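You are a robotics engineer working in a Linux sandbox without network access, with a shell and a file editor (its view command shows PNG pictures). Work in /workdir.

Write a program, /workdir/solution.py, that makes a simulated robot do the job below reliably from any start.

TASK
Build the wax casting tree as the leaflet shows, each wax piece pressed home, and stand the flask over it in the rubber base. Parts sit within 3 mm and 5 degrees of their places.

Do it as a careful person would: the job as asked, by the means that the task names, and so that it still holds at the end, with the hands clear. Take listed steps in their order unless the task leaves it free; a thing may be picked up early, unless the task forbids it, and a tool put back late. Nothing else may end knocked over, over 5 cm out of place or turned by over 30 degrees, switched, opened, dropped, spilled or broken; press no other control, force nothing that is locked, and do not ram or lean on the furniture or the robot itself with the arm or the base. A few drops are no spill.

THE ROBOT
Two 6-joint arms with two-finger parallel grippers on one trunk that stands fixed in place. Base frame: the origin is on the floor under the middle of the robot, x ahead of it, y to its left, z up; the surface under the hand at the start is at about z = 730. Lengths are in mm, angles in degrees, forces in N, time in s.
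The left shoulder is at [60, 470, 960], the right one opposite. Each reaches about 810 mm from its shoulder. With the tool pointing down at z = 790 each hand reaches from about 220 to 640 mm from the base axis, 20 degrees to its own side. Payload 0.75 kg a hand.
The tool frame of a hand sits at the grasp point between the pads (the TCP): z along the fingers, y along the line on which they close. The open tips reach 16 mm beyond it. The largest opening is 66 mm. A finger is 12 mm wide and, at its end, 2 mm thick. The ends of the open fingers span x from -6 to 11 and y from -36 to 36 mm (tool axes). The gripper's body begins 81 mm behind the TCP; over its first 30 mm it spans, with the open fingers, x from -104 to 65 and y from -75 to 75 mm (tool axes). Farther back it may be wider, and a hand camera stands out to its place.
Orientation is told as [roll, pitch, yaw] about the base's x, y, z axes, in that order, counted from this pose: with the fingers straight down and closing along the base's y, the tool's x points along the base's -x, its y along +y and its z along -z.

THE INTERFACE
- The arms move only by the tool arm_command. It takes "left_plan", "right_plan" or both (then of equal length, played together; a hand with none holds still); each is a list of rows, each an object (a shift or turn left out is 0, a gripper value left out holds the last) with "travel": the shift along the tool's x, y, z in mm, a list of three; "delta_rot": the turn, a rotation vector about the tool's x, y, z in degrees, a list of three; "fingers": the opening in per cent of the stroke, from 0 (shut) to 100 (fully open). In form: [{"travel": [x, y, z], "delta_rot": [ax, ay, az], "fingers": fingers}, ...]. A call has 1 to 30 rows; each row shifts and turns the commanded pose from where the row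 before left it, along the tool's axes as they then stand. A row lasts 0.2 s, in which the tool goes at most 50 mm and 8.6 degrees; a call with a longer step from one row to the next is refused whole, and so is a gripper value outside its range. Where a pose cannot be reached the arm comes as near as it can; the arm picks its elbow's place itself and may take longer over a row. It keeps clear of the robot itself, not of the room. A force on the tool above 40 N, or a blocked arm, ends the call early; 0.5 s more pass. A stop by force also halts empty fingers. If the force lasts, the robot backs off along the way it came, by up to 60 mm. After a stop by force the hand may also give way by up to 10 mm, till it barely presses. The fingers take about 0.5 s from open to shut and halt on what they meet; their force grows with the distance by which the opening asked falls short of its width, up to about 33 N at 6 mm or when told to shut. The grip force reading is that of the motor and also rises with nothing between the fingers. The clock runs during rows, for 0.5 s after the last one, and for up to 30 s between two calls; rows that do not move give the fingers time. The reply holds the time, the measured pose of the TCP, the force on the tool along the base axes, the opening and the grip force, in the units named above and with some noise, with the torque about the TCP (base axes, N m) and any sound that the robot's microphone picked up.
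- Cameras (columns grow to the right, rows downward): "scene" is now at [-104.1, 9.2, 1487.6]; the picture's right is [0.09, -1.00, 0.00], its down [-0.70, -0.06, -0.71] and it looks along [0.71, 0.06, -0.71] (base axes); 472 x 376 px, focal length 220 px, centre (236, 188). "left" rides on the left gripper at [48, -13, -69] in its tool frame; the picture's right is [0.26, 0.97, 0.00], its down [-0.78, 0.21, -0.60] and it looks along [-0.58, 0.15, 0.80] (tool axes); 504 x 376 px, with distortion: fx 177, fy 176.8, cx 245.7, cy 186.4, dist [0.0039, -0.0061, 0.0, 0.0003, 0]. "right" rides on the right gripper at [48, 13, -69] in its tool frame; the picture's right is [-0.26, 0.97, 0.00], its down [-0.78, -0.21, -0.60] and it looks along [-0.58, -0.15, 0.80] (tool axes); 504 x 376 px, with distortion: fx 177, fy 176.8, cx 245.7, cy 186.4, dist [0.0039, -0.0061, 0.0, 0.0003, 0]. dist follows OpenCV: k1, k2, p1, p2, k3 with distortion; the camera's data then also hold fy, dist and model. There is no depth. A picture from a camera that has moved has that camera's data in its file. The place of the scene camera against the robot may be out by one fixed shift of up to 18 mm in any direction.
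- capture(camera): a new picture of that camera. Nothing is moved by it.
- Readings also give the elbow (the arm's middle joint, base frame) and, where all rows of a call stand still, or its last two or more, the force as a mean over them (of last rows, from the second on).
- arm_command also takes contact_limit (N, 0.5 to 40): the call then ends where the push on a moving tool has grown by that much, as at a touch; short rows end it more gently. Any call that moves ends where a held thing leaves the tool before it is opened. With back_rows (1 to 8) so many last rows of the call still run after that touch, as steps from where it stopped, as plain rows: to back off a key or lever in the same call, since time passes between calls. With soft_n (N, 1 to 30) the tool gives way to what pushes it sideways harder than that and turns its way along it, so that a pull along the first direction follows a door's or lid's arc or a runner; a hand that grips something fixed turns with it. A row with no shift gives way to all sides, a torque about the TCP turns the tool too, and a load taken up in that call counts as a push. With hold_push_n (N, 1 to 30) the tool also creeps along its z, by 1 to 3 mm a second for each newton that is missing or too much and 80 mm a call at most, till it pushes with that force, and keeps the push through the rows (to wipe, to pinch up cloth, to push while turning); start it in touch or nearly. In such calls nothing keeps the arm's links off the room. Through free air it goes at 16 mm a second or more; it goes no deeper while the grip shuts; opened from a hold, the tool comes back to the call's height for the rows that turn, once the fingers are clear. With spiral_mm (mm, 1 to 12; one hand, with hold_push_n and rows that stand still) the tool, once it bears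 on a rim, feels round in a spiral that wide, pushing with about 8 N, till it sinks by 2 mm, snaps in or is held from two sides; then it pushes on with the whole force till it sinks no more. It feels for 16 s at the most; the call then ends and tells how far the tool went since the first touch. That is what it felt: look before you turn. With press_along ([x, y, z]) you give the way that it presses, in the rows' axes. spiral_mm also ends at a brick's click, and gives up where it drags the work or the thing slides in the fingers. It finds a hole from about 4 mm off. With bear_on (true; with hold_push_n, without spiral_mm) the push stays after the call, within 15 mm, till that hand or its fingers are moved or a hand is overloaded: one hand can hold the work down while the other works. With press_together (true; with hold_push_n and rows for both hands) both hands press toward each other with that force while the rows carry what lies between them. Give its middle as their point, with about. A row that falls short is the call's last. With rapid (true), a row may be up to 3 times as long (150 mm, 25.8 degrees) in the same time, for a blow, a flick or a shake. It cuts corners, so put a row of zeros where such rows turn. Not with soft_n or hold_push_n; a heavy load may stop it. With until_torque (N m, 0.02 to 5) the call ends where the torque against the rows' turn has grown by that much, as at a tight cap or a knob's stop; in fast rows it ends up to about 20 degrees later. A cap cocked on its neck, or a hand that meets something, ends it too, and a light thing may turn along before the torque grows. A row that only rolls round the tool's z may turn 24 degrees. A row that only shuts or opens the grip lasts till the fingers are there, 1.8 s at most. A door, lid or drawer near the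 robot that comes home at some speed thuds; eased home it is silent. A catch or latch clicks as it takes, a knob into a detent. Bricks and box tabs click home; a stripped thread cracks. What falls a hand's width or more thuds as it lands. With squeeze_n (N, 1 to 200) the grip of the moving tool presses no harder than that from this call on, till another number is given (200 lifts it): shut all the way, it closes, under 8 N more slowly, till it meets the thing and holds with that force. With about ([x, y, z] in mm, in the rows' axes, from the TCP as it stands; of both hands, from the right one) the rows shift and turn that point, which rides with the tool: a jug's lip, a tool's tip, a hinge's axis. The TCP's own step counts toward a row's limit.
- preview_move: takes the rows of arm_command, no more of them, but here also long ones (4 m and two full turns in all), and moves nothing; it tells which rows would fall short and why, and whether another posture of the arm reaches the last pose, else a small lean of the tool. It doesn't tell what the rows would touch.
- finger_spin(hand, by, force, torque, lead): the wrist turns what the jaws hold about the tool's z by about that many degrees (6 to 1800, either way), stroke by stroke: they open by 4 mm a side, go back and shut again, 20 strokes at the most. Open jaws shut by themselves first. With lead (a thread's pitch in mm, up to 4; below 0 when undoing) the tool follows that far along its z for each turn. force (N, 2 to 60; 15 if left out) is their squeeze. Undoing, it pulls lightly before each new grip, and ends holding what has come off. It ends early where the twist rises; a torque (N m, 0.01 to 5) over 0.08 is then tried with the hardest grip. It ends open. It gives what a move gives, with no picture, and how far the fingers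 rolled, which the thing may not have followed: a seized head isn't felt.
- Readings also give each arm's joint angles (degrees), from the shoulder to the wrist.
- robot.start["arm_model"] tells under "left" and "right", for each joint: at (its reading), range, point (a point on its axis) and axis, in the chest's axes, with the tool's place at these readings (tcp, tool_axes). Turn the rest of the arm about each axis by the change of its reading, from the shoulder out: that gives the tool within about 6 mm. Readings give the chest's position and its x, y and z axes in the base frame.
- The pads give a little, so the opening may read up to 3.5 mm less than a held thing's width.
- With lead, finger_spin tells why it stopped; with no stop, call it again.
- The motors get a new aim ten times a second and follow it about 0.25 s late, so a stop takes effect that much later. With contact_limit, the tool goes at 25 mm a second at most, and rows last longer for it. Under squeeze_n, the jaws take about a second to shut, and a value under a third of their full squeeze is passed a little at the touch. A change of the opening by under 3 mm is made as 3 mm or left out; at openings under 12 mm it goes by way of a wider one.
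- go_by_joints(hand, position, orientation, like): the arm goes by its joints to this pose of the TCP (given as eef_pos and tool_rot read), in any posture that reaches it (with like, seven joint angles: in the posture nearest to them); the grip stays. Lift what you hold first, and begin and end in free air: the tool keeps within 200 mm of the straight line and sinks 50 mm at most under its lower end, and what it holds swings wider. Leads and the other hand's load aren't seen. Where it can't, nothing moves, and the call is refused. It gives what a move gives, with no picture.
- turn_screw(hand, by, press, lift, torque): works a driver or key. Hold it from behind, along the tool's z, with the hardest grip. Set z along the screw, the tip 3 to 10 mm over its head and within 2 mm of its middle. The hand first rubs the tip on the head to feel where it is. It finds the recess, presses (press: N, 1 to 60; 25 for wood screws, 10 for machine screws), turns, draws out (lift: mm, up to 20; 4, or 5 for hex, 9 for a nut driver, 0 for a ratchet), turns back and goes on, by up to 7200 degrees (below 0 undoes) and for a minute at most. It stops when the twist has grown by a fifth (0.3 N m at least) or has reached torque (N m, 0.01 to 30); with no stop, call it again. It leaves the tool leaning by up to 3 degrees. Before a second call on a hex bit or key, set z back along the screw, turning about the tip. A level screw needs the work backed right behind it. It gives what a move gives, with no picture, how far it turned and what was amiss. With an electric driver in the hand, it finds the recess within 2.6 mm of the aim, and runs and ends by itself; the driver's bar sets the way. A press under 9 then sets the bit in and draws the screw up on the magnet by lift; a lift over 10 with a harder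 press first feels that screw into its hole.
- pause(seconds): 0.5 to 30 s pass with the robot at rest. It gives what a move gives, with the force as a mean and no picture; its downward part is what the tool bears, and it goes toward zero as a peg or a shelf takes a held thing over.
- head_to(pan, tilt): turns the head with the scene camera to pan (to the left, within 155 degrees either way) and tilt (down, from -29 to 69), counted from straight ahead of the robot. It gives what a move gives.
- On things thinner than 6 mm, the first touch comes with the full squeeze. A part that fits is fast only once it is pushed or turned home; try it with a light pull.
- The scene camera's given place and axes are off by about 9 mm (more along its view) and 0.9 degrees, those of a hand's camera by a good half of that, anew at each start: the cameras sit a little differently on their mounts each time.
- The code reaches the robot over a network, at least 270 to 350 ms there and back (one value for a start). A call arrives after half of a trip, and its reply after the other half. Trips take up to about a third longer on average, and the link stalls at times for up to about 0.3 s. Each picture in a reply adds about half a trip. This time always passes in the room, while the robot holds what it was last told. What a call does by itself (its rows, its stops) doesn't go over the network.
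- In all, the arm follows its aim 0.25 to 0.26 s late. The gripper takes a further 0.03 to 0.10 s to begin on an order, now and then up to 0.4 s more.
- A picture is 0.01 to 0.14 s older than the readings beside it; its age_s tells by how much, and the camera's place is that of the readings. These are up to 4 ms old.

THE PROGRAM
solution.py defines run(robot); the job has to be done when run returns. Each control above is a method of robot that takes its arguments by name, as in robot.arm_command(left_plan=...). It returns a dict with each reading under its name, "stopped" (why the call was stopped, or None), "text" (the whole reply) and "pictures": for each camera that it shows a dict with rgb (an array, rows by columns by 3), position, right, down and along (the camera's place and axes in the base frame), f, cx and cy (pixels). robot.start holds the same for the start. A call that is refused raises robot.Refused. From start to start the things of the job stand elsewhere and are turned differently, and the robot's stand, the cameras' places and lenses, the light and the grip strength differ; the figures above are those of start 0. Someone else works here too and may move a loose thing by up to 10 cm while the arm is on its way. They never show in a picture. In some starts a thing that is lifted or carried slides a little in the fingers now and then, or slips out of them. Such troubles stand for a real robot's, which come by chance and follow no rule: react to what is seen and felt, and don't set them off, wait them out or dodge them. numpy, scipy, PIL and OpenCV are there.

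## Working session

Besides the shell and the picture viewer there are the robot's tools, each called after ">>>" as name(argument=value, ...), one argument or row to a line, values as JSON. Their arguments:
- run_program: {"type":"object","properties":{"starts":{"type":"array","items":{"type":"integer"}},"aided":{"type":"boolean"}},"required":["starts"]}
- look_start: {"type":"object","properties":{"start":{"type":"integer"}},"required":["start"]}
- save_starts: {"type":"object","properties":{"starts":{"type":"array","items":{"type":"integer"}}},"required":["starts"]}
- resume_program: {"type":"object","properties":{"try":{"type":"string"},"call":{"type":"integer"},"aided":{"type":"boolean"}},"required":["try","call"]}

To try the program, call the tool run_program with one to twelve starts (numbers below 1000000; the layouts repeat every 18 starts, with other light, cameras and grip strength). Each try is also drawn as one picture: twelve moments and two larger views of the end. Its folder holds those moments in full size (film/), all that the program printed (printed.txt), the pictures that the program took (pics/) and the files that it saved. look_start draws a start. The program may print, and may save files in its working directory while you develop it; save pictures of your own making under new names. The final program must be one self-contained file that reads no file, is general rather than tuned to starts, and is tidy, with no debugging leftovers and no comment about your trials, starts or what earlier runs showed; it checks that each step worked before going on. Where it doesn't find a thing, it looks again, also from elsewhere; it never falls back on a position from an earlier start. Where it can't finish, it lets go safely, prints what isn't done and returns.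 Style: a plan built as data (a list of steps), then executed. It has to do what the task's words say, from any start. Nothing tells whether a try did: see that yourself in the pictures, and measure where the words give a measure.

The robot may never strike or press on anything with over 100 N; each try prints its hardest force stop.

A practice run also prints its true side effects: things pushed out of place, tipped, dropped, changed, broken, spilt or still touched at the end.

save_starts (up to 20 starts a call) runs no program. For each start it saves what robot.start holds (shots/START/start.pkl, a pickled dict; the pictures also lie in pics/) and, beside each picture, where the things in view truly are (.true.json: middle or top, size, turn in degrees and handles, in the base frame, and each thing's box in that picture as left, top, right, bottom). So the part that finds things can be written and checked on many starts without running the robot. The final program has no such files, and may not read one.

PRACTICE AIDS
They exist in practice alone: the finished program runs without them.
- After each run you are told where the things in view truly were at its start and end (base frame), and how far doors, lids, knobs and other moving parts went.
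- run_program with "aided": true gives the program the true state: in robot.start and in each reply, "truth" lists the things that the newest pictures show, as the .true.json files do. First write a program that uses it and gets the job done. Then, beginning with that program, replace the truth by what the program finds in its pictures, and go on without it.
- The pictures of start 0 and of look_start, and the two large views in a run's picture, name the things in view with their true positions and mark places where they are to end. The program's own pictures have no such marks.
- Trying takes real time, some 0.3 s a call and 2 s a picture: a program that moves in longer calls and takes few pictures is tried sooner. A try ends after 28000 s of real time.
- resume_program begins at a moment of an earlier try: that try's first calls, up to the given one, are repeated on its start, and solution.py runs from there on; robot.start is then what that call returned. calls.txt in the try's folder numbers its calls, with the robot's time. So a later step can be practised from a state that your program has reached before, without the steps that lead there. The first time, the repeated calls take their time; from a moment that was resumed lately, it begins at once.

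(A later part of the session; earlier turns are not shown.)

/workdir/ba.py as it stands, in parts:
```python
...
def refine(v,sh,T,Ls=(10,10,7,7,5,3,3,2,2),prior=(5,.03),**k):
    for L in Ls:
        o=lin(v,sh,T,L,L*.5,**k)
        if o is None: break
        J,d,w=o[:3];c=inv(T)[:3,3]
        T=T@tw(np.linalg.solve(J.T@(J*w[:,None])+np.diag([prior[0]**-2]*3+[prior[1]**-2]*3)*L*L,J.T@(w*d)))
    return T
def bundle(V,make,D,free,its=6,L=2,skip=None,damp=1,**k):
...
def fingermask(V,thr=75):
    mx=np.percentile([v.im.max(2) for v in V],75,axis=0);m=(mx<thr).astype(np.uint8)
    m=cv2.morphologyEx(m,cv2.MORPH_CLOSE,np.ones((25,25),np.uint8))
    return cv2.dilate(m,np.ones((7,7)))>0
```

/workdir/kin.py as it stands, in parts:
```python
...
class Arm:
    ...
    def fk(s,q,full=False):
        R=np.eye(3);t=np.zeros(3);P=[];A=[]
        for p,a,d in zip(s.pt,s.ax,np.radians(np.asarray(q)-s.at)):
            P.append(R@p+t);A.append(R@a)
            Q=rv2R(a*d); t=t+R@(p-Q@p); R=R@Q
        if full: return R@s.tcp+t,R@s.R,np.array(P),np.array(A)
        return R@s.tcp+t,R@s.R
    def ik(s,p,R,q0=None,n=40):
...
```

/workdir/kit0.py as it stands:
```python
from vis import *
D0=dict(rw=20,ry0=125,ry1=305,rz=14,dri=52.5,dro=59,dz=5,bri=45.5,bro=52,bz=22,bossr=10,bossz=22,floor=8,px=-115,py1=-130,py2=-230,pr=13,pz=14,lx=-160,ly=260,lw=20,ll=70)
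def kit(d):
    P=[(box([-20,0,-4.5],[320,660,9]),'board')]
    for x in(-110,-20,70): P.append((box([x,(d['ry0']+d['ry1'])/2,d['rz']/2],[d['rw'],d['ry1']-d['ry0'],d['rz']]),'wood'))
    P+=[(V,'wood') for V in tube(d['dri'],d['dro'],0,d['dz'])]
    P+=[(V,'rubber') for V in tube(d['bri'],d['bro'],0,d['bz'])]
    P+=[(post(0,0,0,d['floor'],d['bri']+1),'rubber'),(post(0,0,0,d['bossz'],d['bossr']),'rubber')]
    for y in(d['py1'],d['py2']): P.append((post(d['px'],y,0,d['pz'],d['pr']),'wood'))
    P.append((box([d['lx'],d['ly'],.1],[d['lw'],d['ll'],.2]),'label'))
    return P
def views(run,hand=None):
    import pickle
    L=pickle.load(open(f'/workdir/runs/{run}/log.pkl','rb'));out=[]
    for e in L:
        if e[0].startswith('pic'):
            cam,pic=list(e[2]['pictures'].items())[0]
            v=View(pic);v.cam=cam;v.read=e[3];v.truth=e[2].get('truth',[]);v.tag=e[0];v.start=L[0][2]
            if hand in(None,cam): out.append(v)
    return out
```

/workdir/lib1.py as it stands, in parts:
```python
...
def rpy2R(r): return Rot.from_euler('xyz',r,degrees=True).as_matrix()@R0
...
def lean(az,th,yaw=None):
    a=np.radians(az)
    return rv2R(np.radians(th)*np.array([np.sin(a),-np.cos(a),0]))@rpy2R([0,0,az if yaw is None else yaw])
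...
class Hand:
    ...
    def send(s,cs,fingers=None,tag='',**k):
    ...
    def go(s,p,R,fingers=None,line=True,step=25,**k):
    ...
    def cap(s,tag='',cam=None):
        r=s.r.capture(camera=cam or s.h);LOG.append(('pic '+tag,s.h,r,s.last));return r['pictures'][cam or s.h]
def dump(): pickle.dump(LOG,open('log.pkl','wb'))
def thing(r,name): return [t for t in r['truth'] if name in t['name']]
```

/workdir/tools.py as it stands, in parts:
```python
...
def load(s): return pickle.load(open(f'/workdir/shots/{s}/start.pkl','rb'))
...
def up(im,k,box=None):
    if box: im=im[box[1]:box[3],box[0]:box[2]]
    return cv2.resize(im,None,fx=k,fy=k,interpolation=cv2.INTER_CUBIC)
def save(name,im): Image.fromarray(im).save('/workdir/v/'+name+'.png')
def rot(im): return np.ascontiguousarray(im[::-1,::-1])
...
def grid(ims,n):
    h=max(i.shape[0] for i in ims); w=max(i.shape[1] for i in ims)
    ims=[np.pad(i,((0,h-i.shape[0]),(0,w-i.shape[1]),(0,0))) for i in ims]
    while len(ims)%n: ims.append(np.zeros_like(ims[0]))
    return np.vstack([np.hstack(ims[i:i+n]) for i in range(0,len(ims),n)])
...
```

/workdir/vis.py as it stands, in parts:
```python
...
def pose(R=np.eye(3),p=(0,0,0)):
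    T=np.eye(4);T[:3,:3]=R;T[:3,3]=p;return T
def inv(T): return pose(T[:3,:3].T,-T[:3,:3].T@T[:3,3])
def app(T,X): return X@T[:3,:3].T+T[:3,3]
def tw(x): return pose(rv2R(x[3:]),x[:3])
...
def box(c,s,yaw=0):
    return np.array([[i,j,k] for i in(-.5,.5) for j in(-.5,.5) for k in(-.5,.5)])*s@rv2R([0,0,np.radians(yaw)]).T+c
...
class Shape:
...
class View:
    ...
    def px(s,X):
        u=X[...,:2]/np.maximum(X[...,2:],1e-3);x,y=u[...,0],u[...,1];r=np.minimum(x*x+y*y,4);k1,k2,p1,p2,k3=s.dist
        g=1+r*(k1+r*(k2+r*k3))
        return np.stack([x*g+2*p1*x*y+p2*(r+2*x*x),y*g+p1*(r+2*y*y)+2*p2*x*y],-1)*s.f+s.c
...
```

View /workdir/v/a.png

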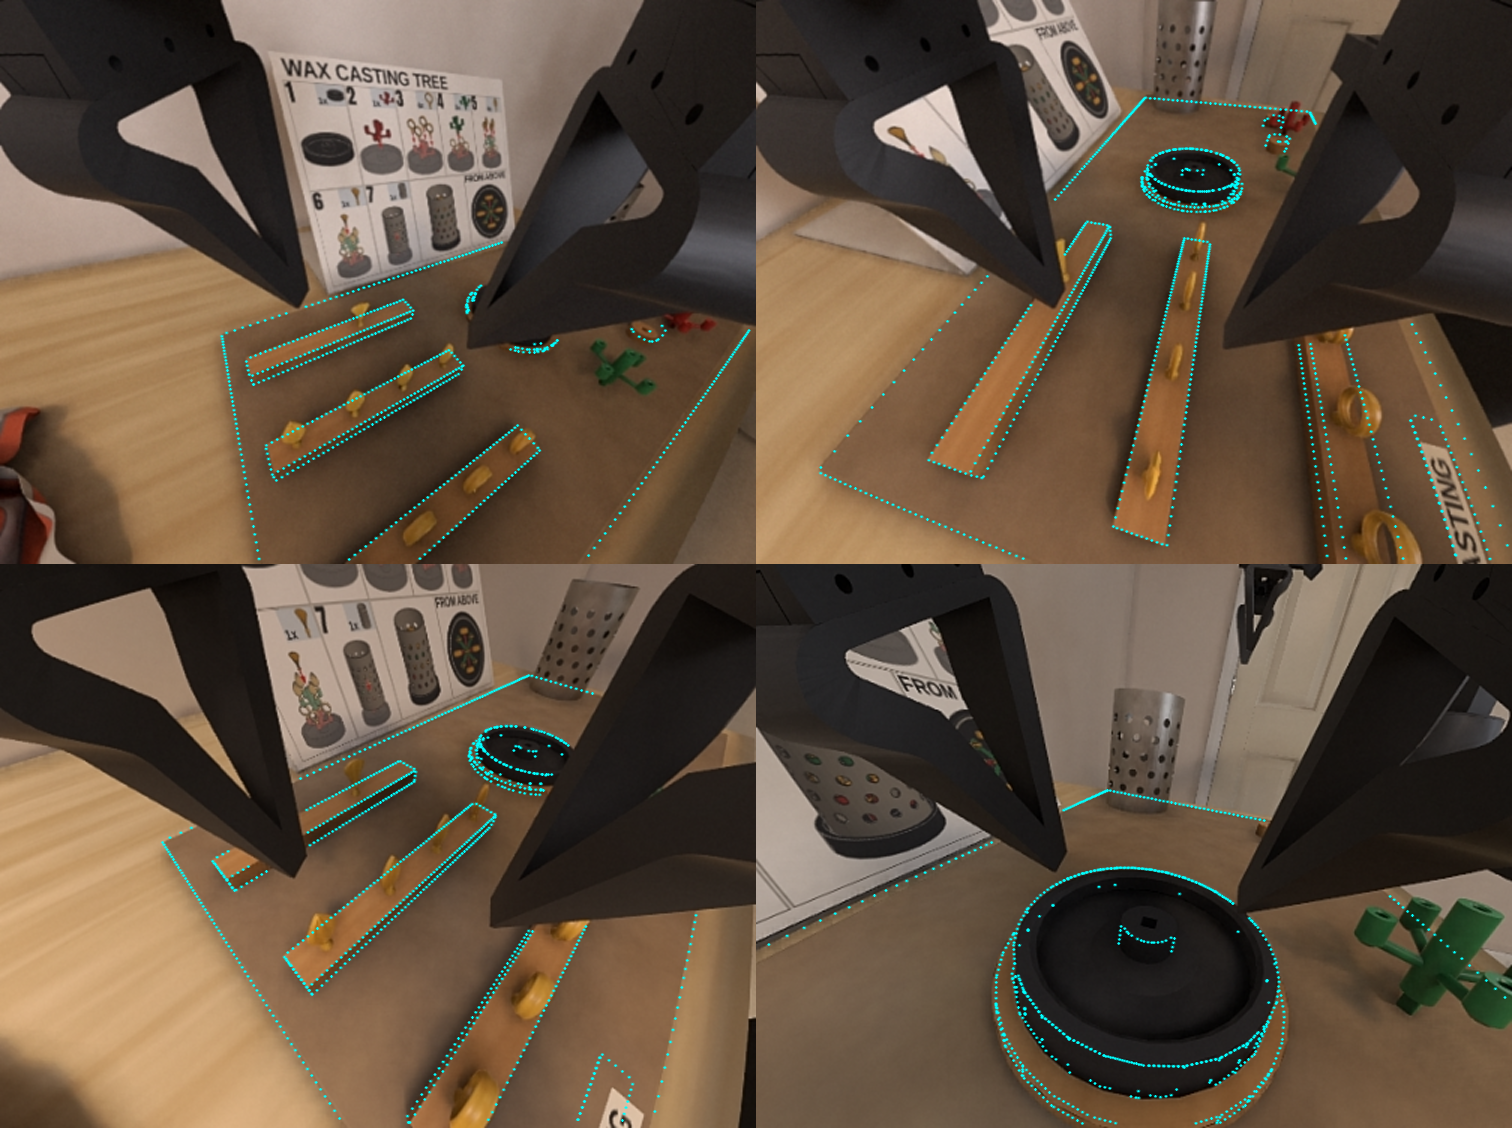

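```bash
cd /workdir; cat >> kit0.py <<'EOF'
D1=dict(D0);D1.update(rw=22,ry0=120,ry1=310,dri=53,dro=59,dz=5.5,bri=45,bz=20,bossr=12,px=-105,py1=-135,py2=-225,pr=14,pz=14,bt=9)
def kit1(d):
    P=kit(d)[:-1];P[0]=(box([-20,0,-d['bt']/2],[320,660,d['bt']]),'board');return P
EOF
cat > t2.py <<'EOF'
from tools import *
from kit0 import *
from ba import *
from kin import Arm
from lib1 import rpy2R
from scipy.optimize import least_squares
np.set_printoptions(suppress=True,precision=2,linewidth=170)
D=dict(D1);sh=Shape(kit1(D));Ms=pickle.load(open('t1.pkl','rb'))[1]
B=pose(p=[420,-30,739])
def prep(v,A):
    h=v.cam;v.tool=pose(rpy2R(v.read[h+'_tool_rot']),v.read[h+'_eef_pos'])
    v.mount=inv(v.tool)@v.T
def camfk(A,v,x):
    q=v.q;t,R,P,Ax=A.fk(q,True)
    lev=lambda j,p:np.cross(Ax[j],p-P[j])@[0,0,-1]/100
    g=t-100*R[:,2]
    d=x[:6]+[0,x[12]*lev(1,g)/5,x[13]*lev(2,g)/3,x[14]*lev(3,g),x[15]*lev(4,g),0]
    t,R=A.fk(q+d)
    return pose(R,t)@v.m0@tw(np.r_[x[6:9],np.radians(x[9:12])])
def diff(T1,T2):
    E=inv(T1)@T2;return np.r_[E[:3,3],np.degrees(Rot.from_matrix(E[:3,:3]).as_rotvec())]
All=[]
for ir,run in enumerate(('007_start14','007_start32','007_start50')):
    V=views(run,'left');blk=fingermask(V[:36]);V=V[:38];A=Arm(V[0].start['arm_model']['left'])
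    for v,M in zip(V,Ms[38*ir:]):
        v.block=blk;v.M=M;prep(v,A);v.q=A.ik(v.T[:3,3]*0+v.tool[:3,3],v.tool[:3,:3],np.array(v.read['left_joint angles'])[A.J])[0]
    m0=pose(Rot.from_matrix([v.mount[:3,:3] for v in V]).mean().as_matrix(),np.mean([v.mount[:3,3] for v in V],0))
    print(run,V[0].f,V[0].c,V[0].dist,m0[:3,3],'mount sd',np.std([diff(m0,v.mount) for v in V],0))
    for v in V: v.m0=m0
    for it in range(3):
        bundle(V,kit1,dict(D),['rw'],3,2,damp=1e9)
        G=[v for v in V if v.frac>.35]
        f=lambda x:np.r_[np.concatenate([diff(camfk(A,v,x),B@inv(v.M))*[1,1,1,4,4,4] for v in G]),x[:6]*.2,x[6:9]*.2,x[9:12]*1,x[12:]*.1]
        x=least_squares(f,np.zeros(16),loss='soft_l1',f_scale=.5).x
        E=np.array([diff(camfk(A,v,x),B@inv(v.M)) for v in G])
        print(len(G),x,'res',1.48*np.median(np.abs(E),0))
        if it<2:
            for v in V: v.M=refine(v,sh,inv(camfk(A,v,x))@B,(4,3,2,2))
    All+=V
    E=np.array([diff(v.T,B@inv(v.M)) for v in G]);print('raw',E.mean(0),E.std(0))
for L in (2,2): bundle(All,kit1,D,[k for k in D if k not in('floor','rz','bri','lx','ly','lw','ll')],4,L)
pickle.dump([(v.M,v.q,v.m0,v.frac,v.H,v.T) for v in All],open('t2.pkl','wb'))
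EOF
time python3 t2.py
```

```text
007_start14 [177.  176.8] [245.7 186.4] [ 0.   -0.01  0.    0.    0.  ] [ 48.31 -12.51 -68.83] mount sd [0.24 0.19 0.28 0.05 0.08 0.06]
rms 0.309 {'rw': 22.0}
28 [-0.68 -0.56  0.54  1.48  0.5  -2.13 -1.75 -1.94 -6.57 -0.5   0.2   0.34  0.2  -0.44  0.07  0.48] res [1.22 0.65 0.48 0.2  0.22 0.21]
rms 0.262 {'rw': 22.0}
35 [-0.66  0.09 -0.24  1.42  0.66 -2.09 -1.21 -1.23 -8.15 -0.58  0.05  0.18 -0.11  0.12  0.02  0.01] res [0.63 0.48 0.29 0.11 0.11 0.08]
rms 0.259 {'rw': 22.0}
35 [-0.66  0.08 -0.24  1.43  0.66 -2.1  -1.19 -1.23 -8.14 -0.58  0.05  0.17 -0.11  0.11  0.01  0.01] res [0.67 0.48 0.28 0.13 0.12 0.08]
raw [ 2.15 -0.41 -8.29 -0.4  -0.4   0.44] [1.13 1.22 1.78 0.7  0.73 0.41]
007_start32 [177.  176.8] [245.7 186.4] [ 0.   -0.01  0.    0.    0.  ] [ 47.81 -12.51 -68.75] mount sd [0.32 0.27 0.26 0.05 0.07 0.04]
rms 0.306 {'rw': 22.0}
25 [-0.75  0.01 -0.46  1.61  0.76 -1.85  1.51 -1.01  4.94 -0.63  0.29  0.23  0.04  0.26 -0.02 -0.27] res [0.98 1.03 0.61 0.18 0.13 0.11]
rms 0.251 {'rw': 22.0}
35 [-0.68  0.05 -0.21  1.47  0.69 -1.69  1.67 -0.89  5.21 -0.67  0.21  0.16 -0.04  0.04 -0.08 -0.08] res [0.53 0.56 0.41 0.14 0.09 0.09]
rms 0.249 {'rw': 22.0}
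36 [-0.66 -0.01 -0.19  1.46  0.68 -1.66  1.8  -0.92  5.27 -0.66  0.2   0.15  0.01  0.04 -0.19 -0.1 ] res [0.64 0.64 0.39 0.15 0.09 0.08]
raw [ 4.67 -0.02  5.18 -0.55  0.02  0.06] [1.3  1.36 1.76 0.75 0.78 0.46]
007_start50 [177.  176.8] [245.7 186.4] [ 0.   -0.01  0.    0.    0.  ] [ 48.11 -12.95 -68.75] mount sd [0.23 0.28 0.27 0.04 0.05 0.04]
rms 0.290 {'rw': 22.0}
28 [-0.67  0.02 -0.26  1.45  0.7  -2.39  1.49 -3.29 -1.32 -0.86  0.49  0.36 -0.09  0.1  -0.24  0.06] res [0.64 0.62 0.38 0.15 0.11 0.08]
rms 0.256 {'rw': 22.0}
35 [-0.67  0.1  -0.25  1.41  0.69 -2.35  1.32 -3.05 -1.77 -0.92  0.46  0.35 -0.07  0.06 -0.17 -0.06] res [0.65 0.66 0.38 0.15 0.08 0.09]
rms 0.252 {'rw': 22.0}
36 [-0.66  0.07 -0.23  1.4   0.7  -2.33  1.39 -3.13 -1.7  -0.92  0.46  0.35 -0.05  0.03 -0.24 -0.06] res [0.68 0.54 0.34 0.16 0.08 0.1 ]
raw [ 4.96 -2.22 -1.65 -0.79 -0.14  0.83] [1.27 1.27 1.92 0.73 0.77 0.45]
rms 0.229 {'rw': 22.12, 'ry0': 120.17, 'ry1': 310.32, 'dri': 53.02, 'dro': 60.0, 'dz': 6.15, 'bro': 52.27, 'bz': 20.17, 'bossr': 12.11, 'bossz': 22.33, 'px': -105.3, 'py1': -136.02, 'py2': -225.22, 'pr': 14.05, 'pz': 14.11, 'bt': 8.61}
rms 0.226 {'rw': 22.12, 'ry0': 120.2, 'ry1': 310.4, 'dri': 53.04, 'dro': 60.09, 'dz': 6.21, 'bro': 52.36, 'bz': 20.14, 'bossr': 12.09, 'bossz': 22.35, 'px': -105.39, 'py1': -136.03, 'py2': -225.24, 'pr': 14.08, 'pz': 14.13, 'bt': 8.5}
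real	1m3.784s
user	1m10.651s
sys	0m0.592s
```

```bash
cd /workdir; cat > t3.py <<'EOF'
from tools import *
from kit0 import *
from ba import *
from kin import Arm
from lib1 import rpy2R
from scipy.optimize import least_squares
np.set_printoptions(suppress=True,precision=2,linewidth=170)
Z=pickle.load(open('t2.pkl','rb'));B=pose(p=[420,-30,739])
def logm(E): return np.r_[E[:3,3],Rot.from_matrix(E[:3,:3]).as_rotvec()]
m0=Z[0][2]
for ir,run in enumerate(('007_start14','007_start32','007_start50')):
    L=pickle.load(open(f'runs/{run}/log.pkl','rb'));A=Arm(L[0][2]['arm_model']['left'])
    cs=[];c=None
    for e in L:
        if e[0].startswith('move'): c=e[3]
        if e[0].startswith('pic') and e[1]=='left': cs.append(c)
    S=[];qp=A.at
    for (M,q,_,fr,H,T),c in zip(Z[38*ir:38*ir+38],cs):
        t=T@inv(m0);q=A.ik(t[:3,3],t[:3,:3],q,n=80,)[0]
        for k in range(3):
            tt,Q,P,Ax=A.fk(q,True);q=q+np.degrees(np.linalg.solve(np.vstack([np.cross(Ax,tt-P).T,Ax.T]),np.r_[t[:3,3]-tt,Rot.from_matrix(t[:3,:3]@Q.T).as_rotvec()]))
        if fr>.35:
            tt,R,P,Ax=A.fk(q,True);lev=lambda j,p:np.cross(Ax[j],p-P[j])@[0,0,-1]/100;g=tt-100*R[:,2]
            S.append((M,q,np.linalg.cholesky(H).T,np.sign(q-qp),np.array([0,lev(1,g)/5,lev(2,g)/3,lev(3,g),lev(4,g),lev(5,g-50*R[:,0])]),q-c))
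        qp=q
    def res(x,use,raw=False):
        out=[]
        for M,q,W,sg,g,e in S:
            d=x[:6]+use[0]*x[12:18]*g+use[1]*x[18:24]*sg+use[2]*x[24:30]*e
            t,R=A.fk(q+d);C=pose(R,t)@m0@tw(np.r_[x[6:9],np.radians(x[9:12])])
            Bx=B@tw(np.r_[x[30:33],np.radians(x[33:36])]*use[3])
            out.append(logm(inv(C)@Bx@inv(M))*[1,1,1,57.3,57.3,57.3] if raw else W@logm(inv(M)@inv(C)@Bx)/10)
        return np.array(out) if raw else np.r_[np.ravel(out),x*.03]
    for use in ([0,0,0,0],[0,0,0,1],[1,0,0,0],[0,1,0,0],[0,0,1,0],[1,1,1,0]):
        r=least_squares(res,np.zeros(36),args=(use,),loss='soft_l1',f_scale=.5);x=r.x
        print(use,'cost %.1f'%r.cost,'res',1.48*np.median(np.abs(res(x,use,True)),0),x[:6],*[x[12+6*i:18+6*i] for i in range(4) if use[i]])
EOF
time python3 t3.py
```

```text
[0, 0, 0, 0] cost 4.2 res [0.7  0.6  0.47 0.18 0.08 0.08] [-0.57 -0.06 -0.22  1.29  0.73 -1.01]
[0, 0, 0, 1] cost 2.0 res [0.26 0.49 0.28 0.11 0.08 0.06] [-0.58  0.04 -0.14  1.34  0.72 -0.8 ] [-0.46  0.52 -2.09  0.23  0.06  0.19]
[1, 0, 0, 0] cost 3.5 res [0.56 0.67 0.54 0.18 0.09 0.06] [-0.56  0.13 -0.4   1.27  0.76 -1.03] [ 0.   -0.14  0.14 -0.22 -0.11 -0.59]
[0, 1, 0, 0] cost 4.2 res [0.69 0.58 0.46 0.18 0.09 0.07] [-0.57 -0.06 -0.22  1.29  0.73 -1.  ] [ 0.    0.    0.    0.   -0.   -0.01]
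[0, 0, 1, 0] cost 4.1 res [0.67 0.58 0.44 0.17 0.09 0.08] [-0.57 -0.06 -0.22  1.3   0.73 -1.01] [-0.   -0.   -0.01  0.02  0.01  0.  ]
[1, 1, 1, 0] cost 3.4 res [0.56 0.69 0.53 0.17 0.09 0.07] [-0.56  0.15 -0.44  1.27  0.75 -1.04] [ 0.   -0.17  0.2  -0.2  -0.12 -0.63] [-0.01  0.01 -0.01  0.   -0.    0.01] [-0.05  0.01 -0.02  0.   -0.01 -0.01]
[0, 0, 0, 0] cost 6.9 res [0.71 0.68 0.45 0.16 0.09 0.09] [-0.58 -0.13 -0.08  1.34  0.73 -1.58]
[0, 0, 0, 1] cost 3.2 res [0.38 0.5  0.27 0.11 0.08 0.08] [-0.57 -0.16 -0.05  1.38  0.72 -1.37] [ 0.13 -0.28 -0.55  0.14 -0.14  0.15]
[1, 0, 0, 0] cost 6.2 res [0.62 0.71 0.39 0.14 0.09 0.07] [-0.57 -0.01 -0.19  1.33  0.75 -1.61] [ 0.   -0.07  0.07 -0.24 -0.14 -0.42]
[0, 1, 0, 0] cost 6.7 res [0.7  0.68 0.44 0.16 0.1  0.08] [-0.58 -0.16 -0.07  1.34  0.72 -1.58] [-0.    0.01 -0.    0.01 -0.   -0.01]
[0, 0, 1, 0] cost 6.7 res [0.68 0.68 0.43 0.16 0.09 0.09] [-0.58 -0.13 -0.09  1.35  0.74 -1.58] [-0.01  0.    0.01 -0.04 -0.02 -0.03]
[1, 1, 1, 0] cost 5.7 res [0.6  0.72 0.44 0.15 0.1  0.09] [-0.56  0.03 -0.24  1.34  0.75 -1.6 ] [ 0.   -0.13  0.13 -0.24 -0.15 -0.62] [-0.01  0.02 -0.01 -0.01 -0.02 -0.  ] [-0.04  0.01 -0.01 -0.08 -0.04 -0.06]
[0, 0, 0, 0] cost 6.9 res [1.03 0.61 0.5  0.11 0.14 0.1 ] [-0.62 -0.05 -0.18  1.34  0.73 -1.79]
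[0, 0, 0, 1] cost 2.5 res [0.29 0.41 0.24 0.12 0.07 0.09] [-0.62 -0.12 -0.12  1.38  0.72 -1.56] [ 0.1  -0.27 -0.33  0.08 -0.15  0.19]
[1, 0, 0, 0] cost 6.1 res [0.92 0.62 0.47 0.13 0.14 0.09] [-0.61  0.05 -0.28  1.33  0.74 -1.82] [ 0.   -0.05  0.06 -0.25 -0.15 -0.24]
[0, 1, 0, 0] cost 6.7 res [0.99 0.68 0.51 0.12 0.15 0.09] [-0.62 -0.06 -0.17  1.33  0.72 -1.8 ] [ 0.01  0.   -0.    0.01 -0.   -0.  ]
[0, 0, 1, 0] cost 6.7 res [0.97 0.63 0.52 0.12 0.12 0.1 ] [-0.63 -0.05 -0.18  1.32  0.73 -1.8 ] [-0.02 -0.01 -0.01 -0.04 -0.01 -0.05]
[1, 1, 1, 0] cost 5.8 res [0.88 0.64 0.45 0.13 0.13 0.08] [-0.61  0.09 -0.32  1.31  0.75 -1.82] [ 0.   -0.11  0.12 -0.26 -0.16 -0.38] [ 0.    0.   -0.01 -0.   -0.01  0.01] [-0.03 -0.01 -0.03 -0.05 -0.01 -0.04]
real	1m23.558s
user	1m23.503s
sys	0m0.180s
```

```bash
cd /workdir; cat > e6.py <<'EOF'
def run(robot):
    L=Hand(robot,'left');R=Hand(robot,'right')
    bx,by,_=thing(robot.start,'sprue')[0]['centre']
    red=np.array([333.,-1,0]);gr=np.array([451.,-351,0])
    def see(H,p,az,th,yaw=None,up=0,tag='',**k):
        p=np.array(p,float);Q=lean(az,th,yaw)
        q1,e=H.A.ik(p,Q,H.q)
        if e>1: q1,e=H.A.ik(p,Q)
        if e>1 or q1[2]<22 or abs(q1[4])<12: print('unreach',p,az,th,q1.round());return
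        if up:
            H.go(H.p+[0,0,up],H.R); H.go(p+[0,0,up],Q,line=False)
        if H.go(p,Q,line=bool(up),**k): H.cap(tag)
    def near(H,c,back,z,az,th,tag):
        a=np.radians(az);see(H,[c[0]-back*np.cos(a),c[1]-back*np.sin(a),z],az,th,up=45,tag=tag)
    see(R,[380,-420,980],0,0)
    for p,az,th in [([-60,250,900],-45,15),([-20,200,880],-90,35),([-20,100,860],-90,20),([-80,150,860],0,20),([-40,60,860],-40,30)]: see(L,np.array(p)+[bx,by,0],az,th,tag='kit')
    for az,th,back,z in [(-90,0,0,830),(-90,25,15,815),(-90,50,35,800),(-45,20,15,815),(-20,35,20,810),(-60,5,0,825)]: near(L,red,back,z,az,th,'red')
    for x,y,tag in [(-110,290,'ring'),(-20,290,'leaf'),(70,190,'fan')]:
        for az,th,back,z in [(-90,40,10,815),(-45,20,10,818),(0,25,15,815),(0,50,30,815),(30,35,20,815)]: near(L,[bx+x,by+y],back,z,az,th,tag)
    for az,th,z in [(-90,45,815),(-50,30,815)]: near(L,[bx,by],10,z,az,th,'base')
    see(L,[380,200,960],-60,20,up=30)
    see(L,[380,300,960],-90,50)
    for p,az,th in [([-100,-300,950],30,10),([-100,-130,950],70,30),([-110,-80,930],90,20),([-60,-30,950],50,35)]: see(R,np.array(p)+[bx,by,0],az,th,tag='kit')
    see(R,[340,-150,930],60,10)
    for az,th,back,z in [(90,30,20,820),(90,50,35,805),(45,25,15,815)]: near(R,red,back,z,az,th,'red')
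    see(R,[340,-150,930],60,10);see(R,[340,-340,930],0,10)
    for az,th,back,z in [(0,0,0,835),(0,25,15,825),(-30,50,40,805),(-10,35,25,815),(30,10,5,830)]: near(R,gr,back,z,az,th,'green')
    see(R,[400,-340,950],30,10)
    for az,th,z in [(90,0,920),(60,30,915),(20,25,915),(100,40,925)]: near(R,[464,-207],40,z,az,th,'flask')
    see(R,[380,-130,960],60,0,up=20)
    see(L,[380,30,960],-90,55)
    for f in (100,50,20,0):
        R.send([R.c]*4,f);R.cap('fing');L.send([L.c]*4,f);L.cap('fing')
    L.send([L.c]*4,100)
    for yaw in (90,45,0,-45,-90):
        for f in (10,):
            see(R,[380,-110,960],yaw,0,fingers=f,tag='fing');L.send([L.c]);L.cap('other')
    dump()
EOF
cat kin.py lib1.py e6.py > solution.py
```

```text
(no output)
```

>>> run_program(
  starts=[12,30],
  aided=true,
)

```text
start 12: the program ran to its end; ended at 406 s after 216 calls; force stops 0; side effects: none; picture: runs/008_start12/film.png
truly, at the start (base frame, mm): steel casting flask middle [464.0, -207.0, 809.0], turned 14.0 degrees; red wax tier middle [333.0, -1.0, 762.0], turned -168.0 degrees; green wax tier middle [451.0, -351.0, 766.0], turned -56.0 degrees; beeswax ring middle [360.0, 260.0, 762.0], turned -90.0 degrees; beeswax ring middle [360.0, 210.0, 762.0], turned -90.0 degrees; beeswax ring middle [360.0, 160.0, 762.0], turned -90.0 degrees; beeswax ring middle [360.0, 110.0, 762.0], turned -90.0 degrees; beeswax leaf middle [450.0, 260.0, 765.0], turned -90.0 degrees; beeswax leaf middle [450.0, 210.0, 765.0], turned -90.0 degrees; beeswax leaf middle [450.0, 160.0, 765.0], turned -90.0 degrees; beeswax leaf middle [450.0, 110.0, 765.0], turned -90.0 degrees; rubber sprue base middle [470.0, -30.0, 750.0], turned -90.0 degrees; casting kit board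 middle [450.0, -30.0, 741.0], turned -90.0 degrees; striped cloth middle [465.0, 463.0, 757.0], its own corners [[564.0, 511.0, 748.0], [596.0, 466.0, 744.0], [375.0, 345.0, 730.0], [369.0, 514.0, 730.0]], 29% lying open
truly, at the end (base frame, mm): steel casting flask middle [464.0, -207.0, 809.0], turned 14.0 degrees; red wax tier middle [333.0, -1.0, 762.0], turned -168.0 degrees; green wax tier middle [451.0, -351.0, 766.0], turned -56.0 degrees; casting kit board middle [450.0, -30.0, 741.0], turned -90.0 degrees; rubber sprue base middle [470.0, -30.0, 750.0], turned -90.0 degrees; casting tree leaflet middle [728.0, -30.0, 863.0], turned -90.0 degrees
unreach [435. 260. 860.] 144.82409315128874 [  37.   11.  121. -175.  -21.  175.]
unreach [435. 260. 815.] 140.51027067593753 [  36.   18.  122. -175.  -13.  175.]

start 30: the program ran to its end; ended at 390 s after 216 calls; force stops 0; side effects: none; picture: runs/008_start30/film.png
truly, at the start (base frame, mm): steel casting flask middle [464.0, -207.0, 809.0], turned 14.0 degrees; red wax tier middle [333.0, -1.0, 762.0], turned -168.0 degrees; green wax tier middle [451.0, -351.0, 766.0], turned -56.0 degrees; beeswax ring middle [360.0, 260.0, 762.0], turned -90.0 degrees; beeswax ring middle [360.0, 210.0, 762.0], turned -90.0 degrees; beeswax ring middle [360.0, 160.0, 762.0], turned -90.0 degrees; beeswax ring middle [360.0, 110.0, 762.0], turned -90.0 degrees; beeswax leaf middle [450.0, 260.0, 765.0], turned -90.0 degrees; beeswax leaf middle [450.0, 210.0, 765.0], turned -90.0 degrees; beeswax leaf middle [450.0, 160.0, 765.0], turned -90.0 degrees; beeswax leaf middle [450.0, 110.0, 765.0], turned -90.0 degrees; beeswax fan middle [540.0, 160.0, 764.0], turned -90.0 degrees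; rubber sprue base middle [470.0, -30.0, 750.0], turned -90.0 degrees; casting kit board middle [450.0, -30.0, 741.0], turned -90.0 degrees
truly, at the end (base frame, mm): steel casting flask middle [464.0, -207.0, 809.0], turned 14.0 degrees; red wax tier middle [333.0, -1.0, 762.0], turned -168.0 degrees; green wax tier middle [451.0, -351.0, 766.0], turned -56.0 degrees; casting kit board middle [450.0, -30.0, 741.0], turned -90.0 degrees; rubber sprue base middle [470.0, -30.0, 750.0], turned -90.0 degrees; casting tree leaflet middle [728.0, -30.0, 863.0], turned -90.0 degrees
unreach [435. 260. 860.] 144.68421400852984 [  36.   11.  121. -175.  -21.  175.]
unreach [435. 260. 815.] 140.37353950283483 [  36.   18.  122. -175.  -13.  175.]
```

```bash
cd /workdir; python3 -c "
from tools import *
from kit0 import *
V=views('008_start30')
print([(i,v.tag[4:],v.cam[0]) for i,v in enumerate(V)])
def crop(v,p,r=55,k=3):
    c=v.px(app(inv(v.T),np.array(p,float))).astype(int);c=np.clip(c,r,[504-r,376-r]);return up(rot(v.rgb[c[1]-r:c[1]+r,c[0]-r:c[0]+r]),k)
P={'red':[333,-1,762],'ring':[360,260,765],'leaf':[450,260,768],'fan':[540,160,767],'green':[451,-351,766]}
ims=[crop(v,P[v.tag[4:]],*((62,2.4) if v.tag[4:] in('red','green') else (37,4))) for v in V if v.tag[4:] in P]
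save('a',grid(ims[:5]+ims[6:20]+ims[-5:]+ims[-7:-6],5))
save('b',grid([rot(v.rgb) for v in V if v.tag[4:]=='other'][:5]+[rot([v for v in V if v.tag[4:]=='fing'][6].rgb)],3))
"
```

```text
[(0, '', 'r'), (1, 'kit', 'l'), (2, 'kit', 'l'), (3, 'kit', 'l'), (4, 'kit', 'l'), (5, 'kit', 'l'), (6, 'red', 'l'), (7, 'red', 'l'), (8, 'red', 'l'), (9, 'red', 'l'), (10, 'red', 'l'), (11, 'red', 'l'), (12, 'ring', 'l'), (13, 'ring', 'l'), (14, 'ring', 'l'), (15, 'ring', 'l'), (16, 'ring', 'l'), (17, 'leaf', 'l'), (18, 'leaf', 'l'), (19, 'leaf', 'l'), (20, 'leaf', 'l'), (21, 'fan', 'l'), (22, 'fan', 'l'), (23, 'fan', 'l'), (24, 'fan', 'l'), (25, 'fan', 'l'), (26, 'base', 'l'), (27, 'base', 'l'), (28, '', 'l'), (29, '', 'l'), (30, 'kit', 'r'), (31, 'kit', 'r'), (32, 'kit', 'r'), (33, 'kit', 'r'), (34, '', 'r'), (35, 'red', 'r'), (36, 'red', 'r'), (37, 'red', 'r'), (38, '', 'r'), (39, '', 'r'), (40, 'green', 'r'), (41, 'green', 'r'), (42, 'green', 'r'), (43, 'green', 'r'), (44, 'green', 'r'), (45, '', 'r'), (46, 'flask', 'r'), (47, 'flask', 'r'), (48, 'flask', 'r'), (49, 'flask', 'r'), (50, '', 'r'), (51, '', 'l'), (52, 'fing', 'r'), (53, 'fing', 'l'), (54, 'fing', 'r'), (55, 'fing', 'l'), (56, 'fing', 'r'), (57, 'fing', 'l'), (58, 'fing', 'r'), (59, 'fing', 'l'), (60, 'fing', 'r'), (61, 'other', 'l'), (62, 'fing', 'r'), (63, 'other', 'l'), (64, 'fing', 'r'), (65, 'other', 'l'), (66, 'fing', 'r'), (67, 'other', 'l'), (68, 'fing', 'r'), (69, 'other', 'l')]
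```

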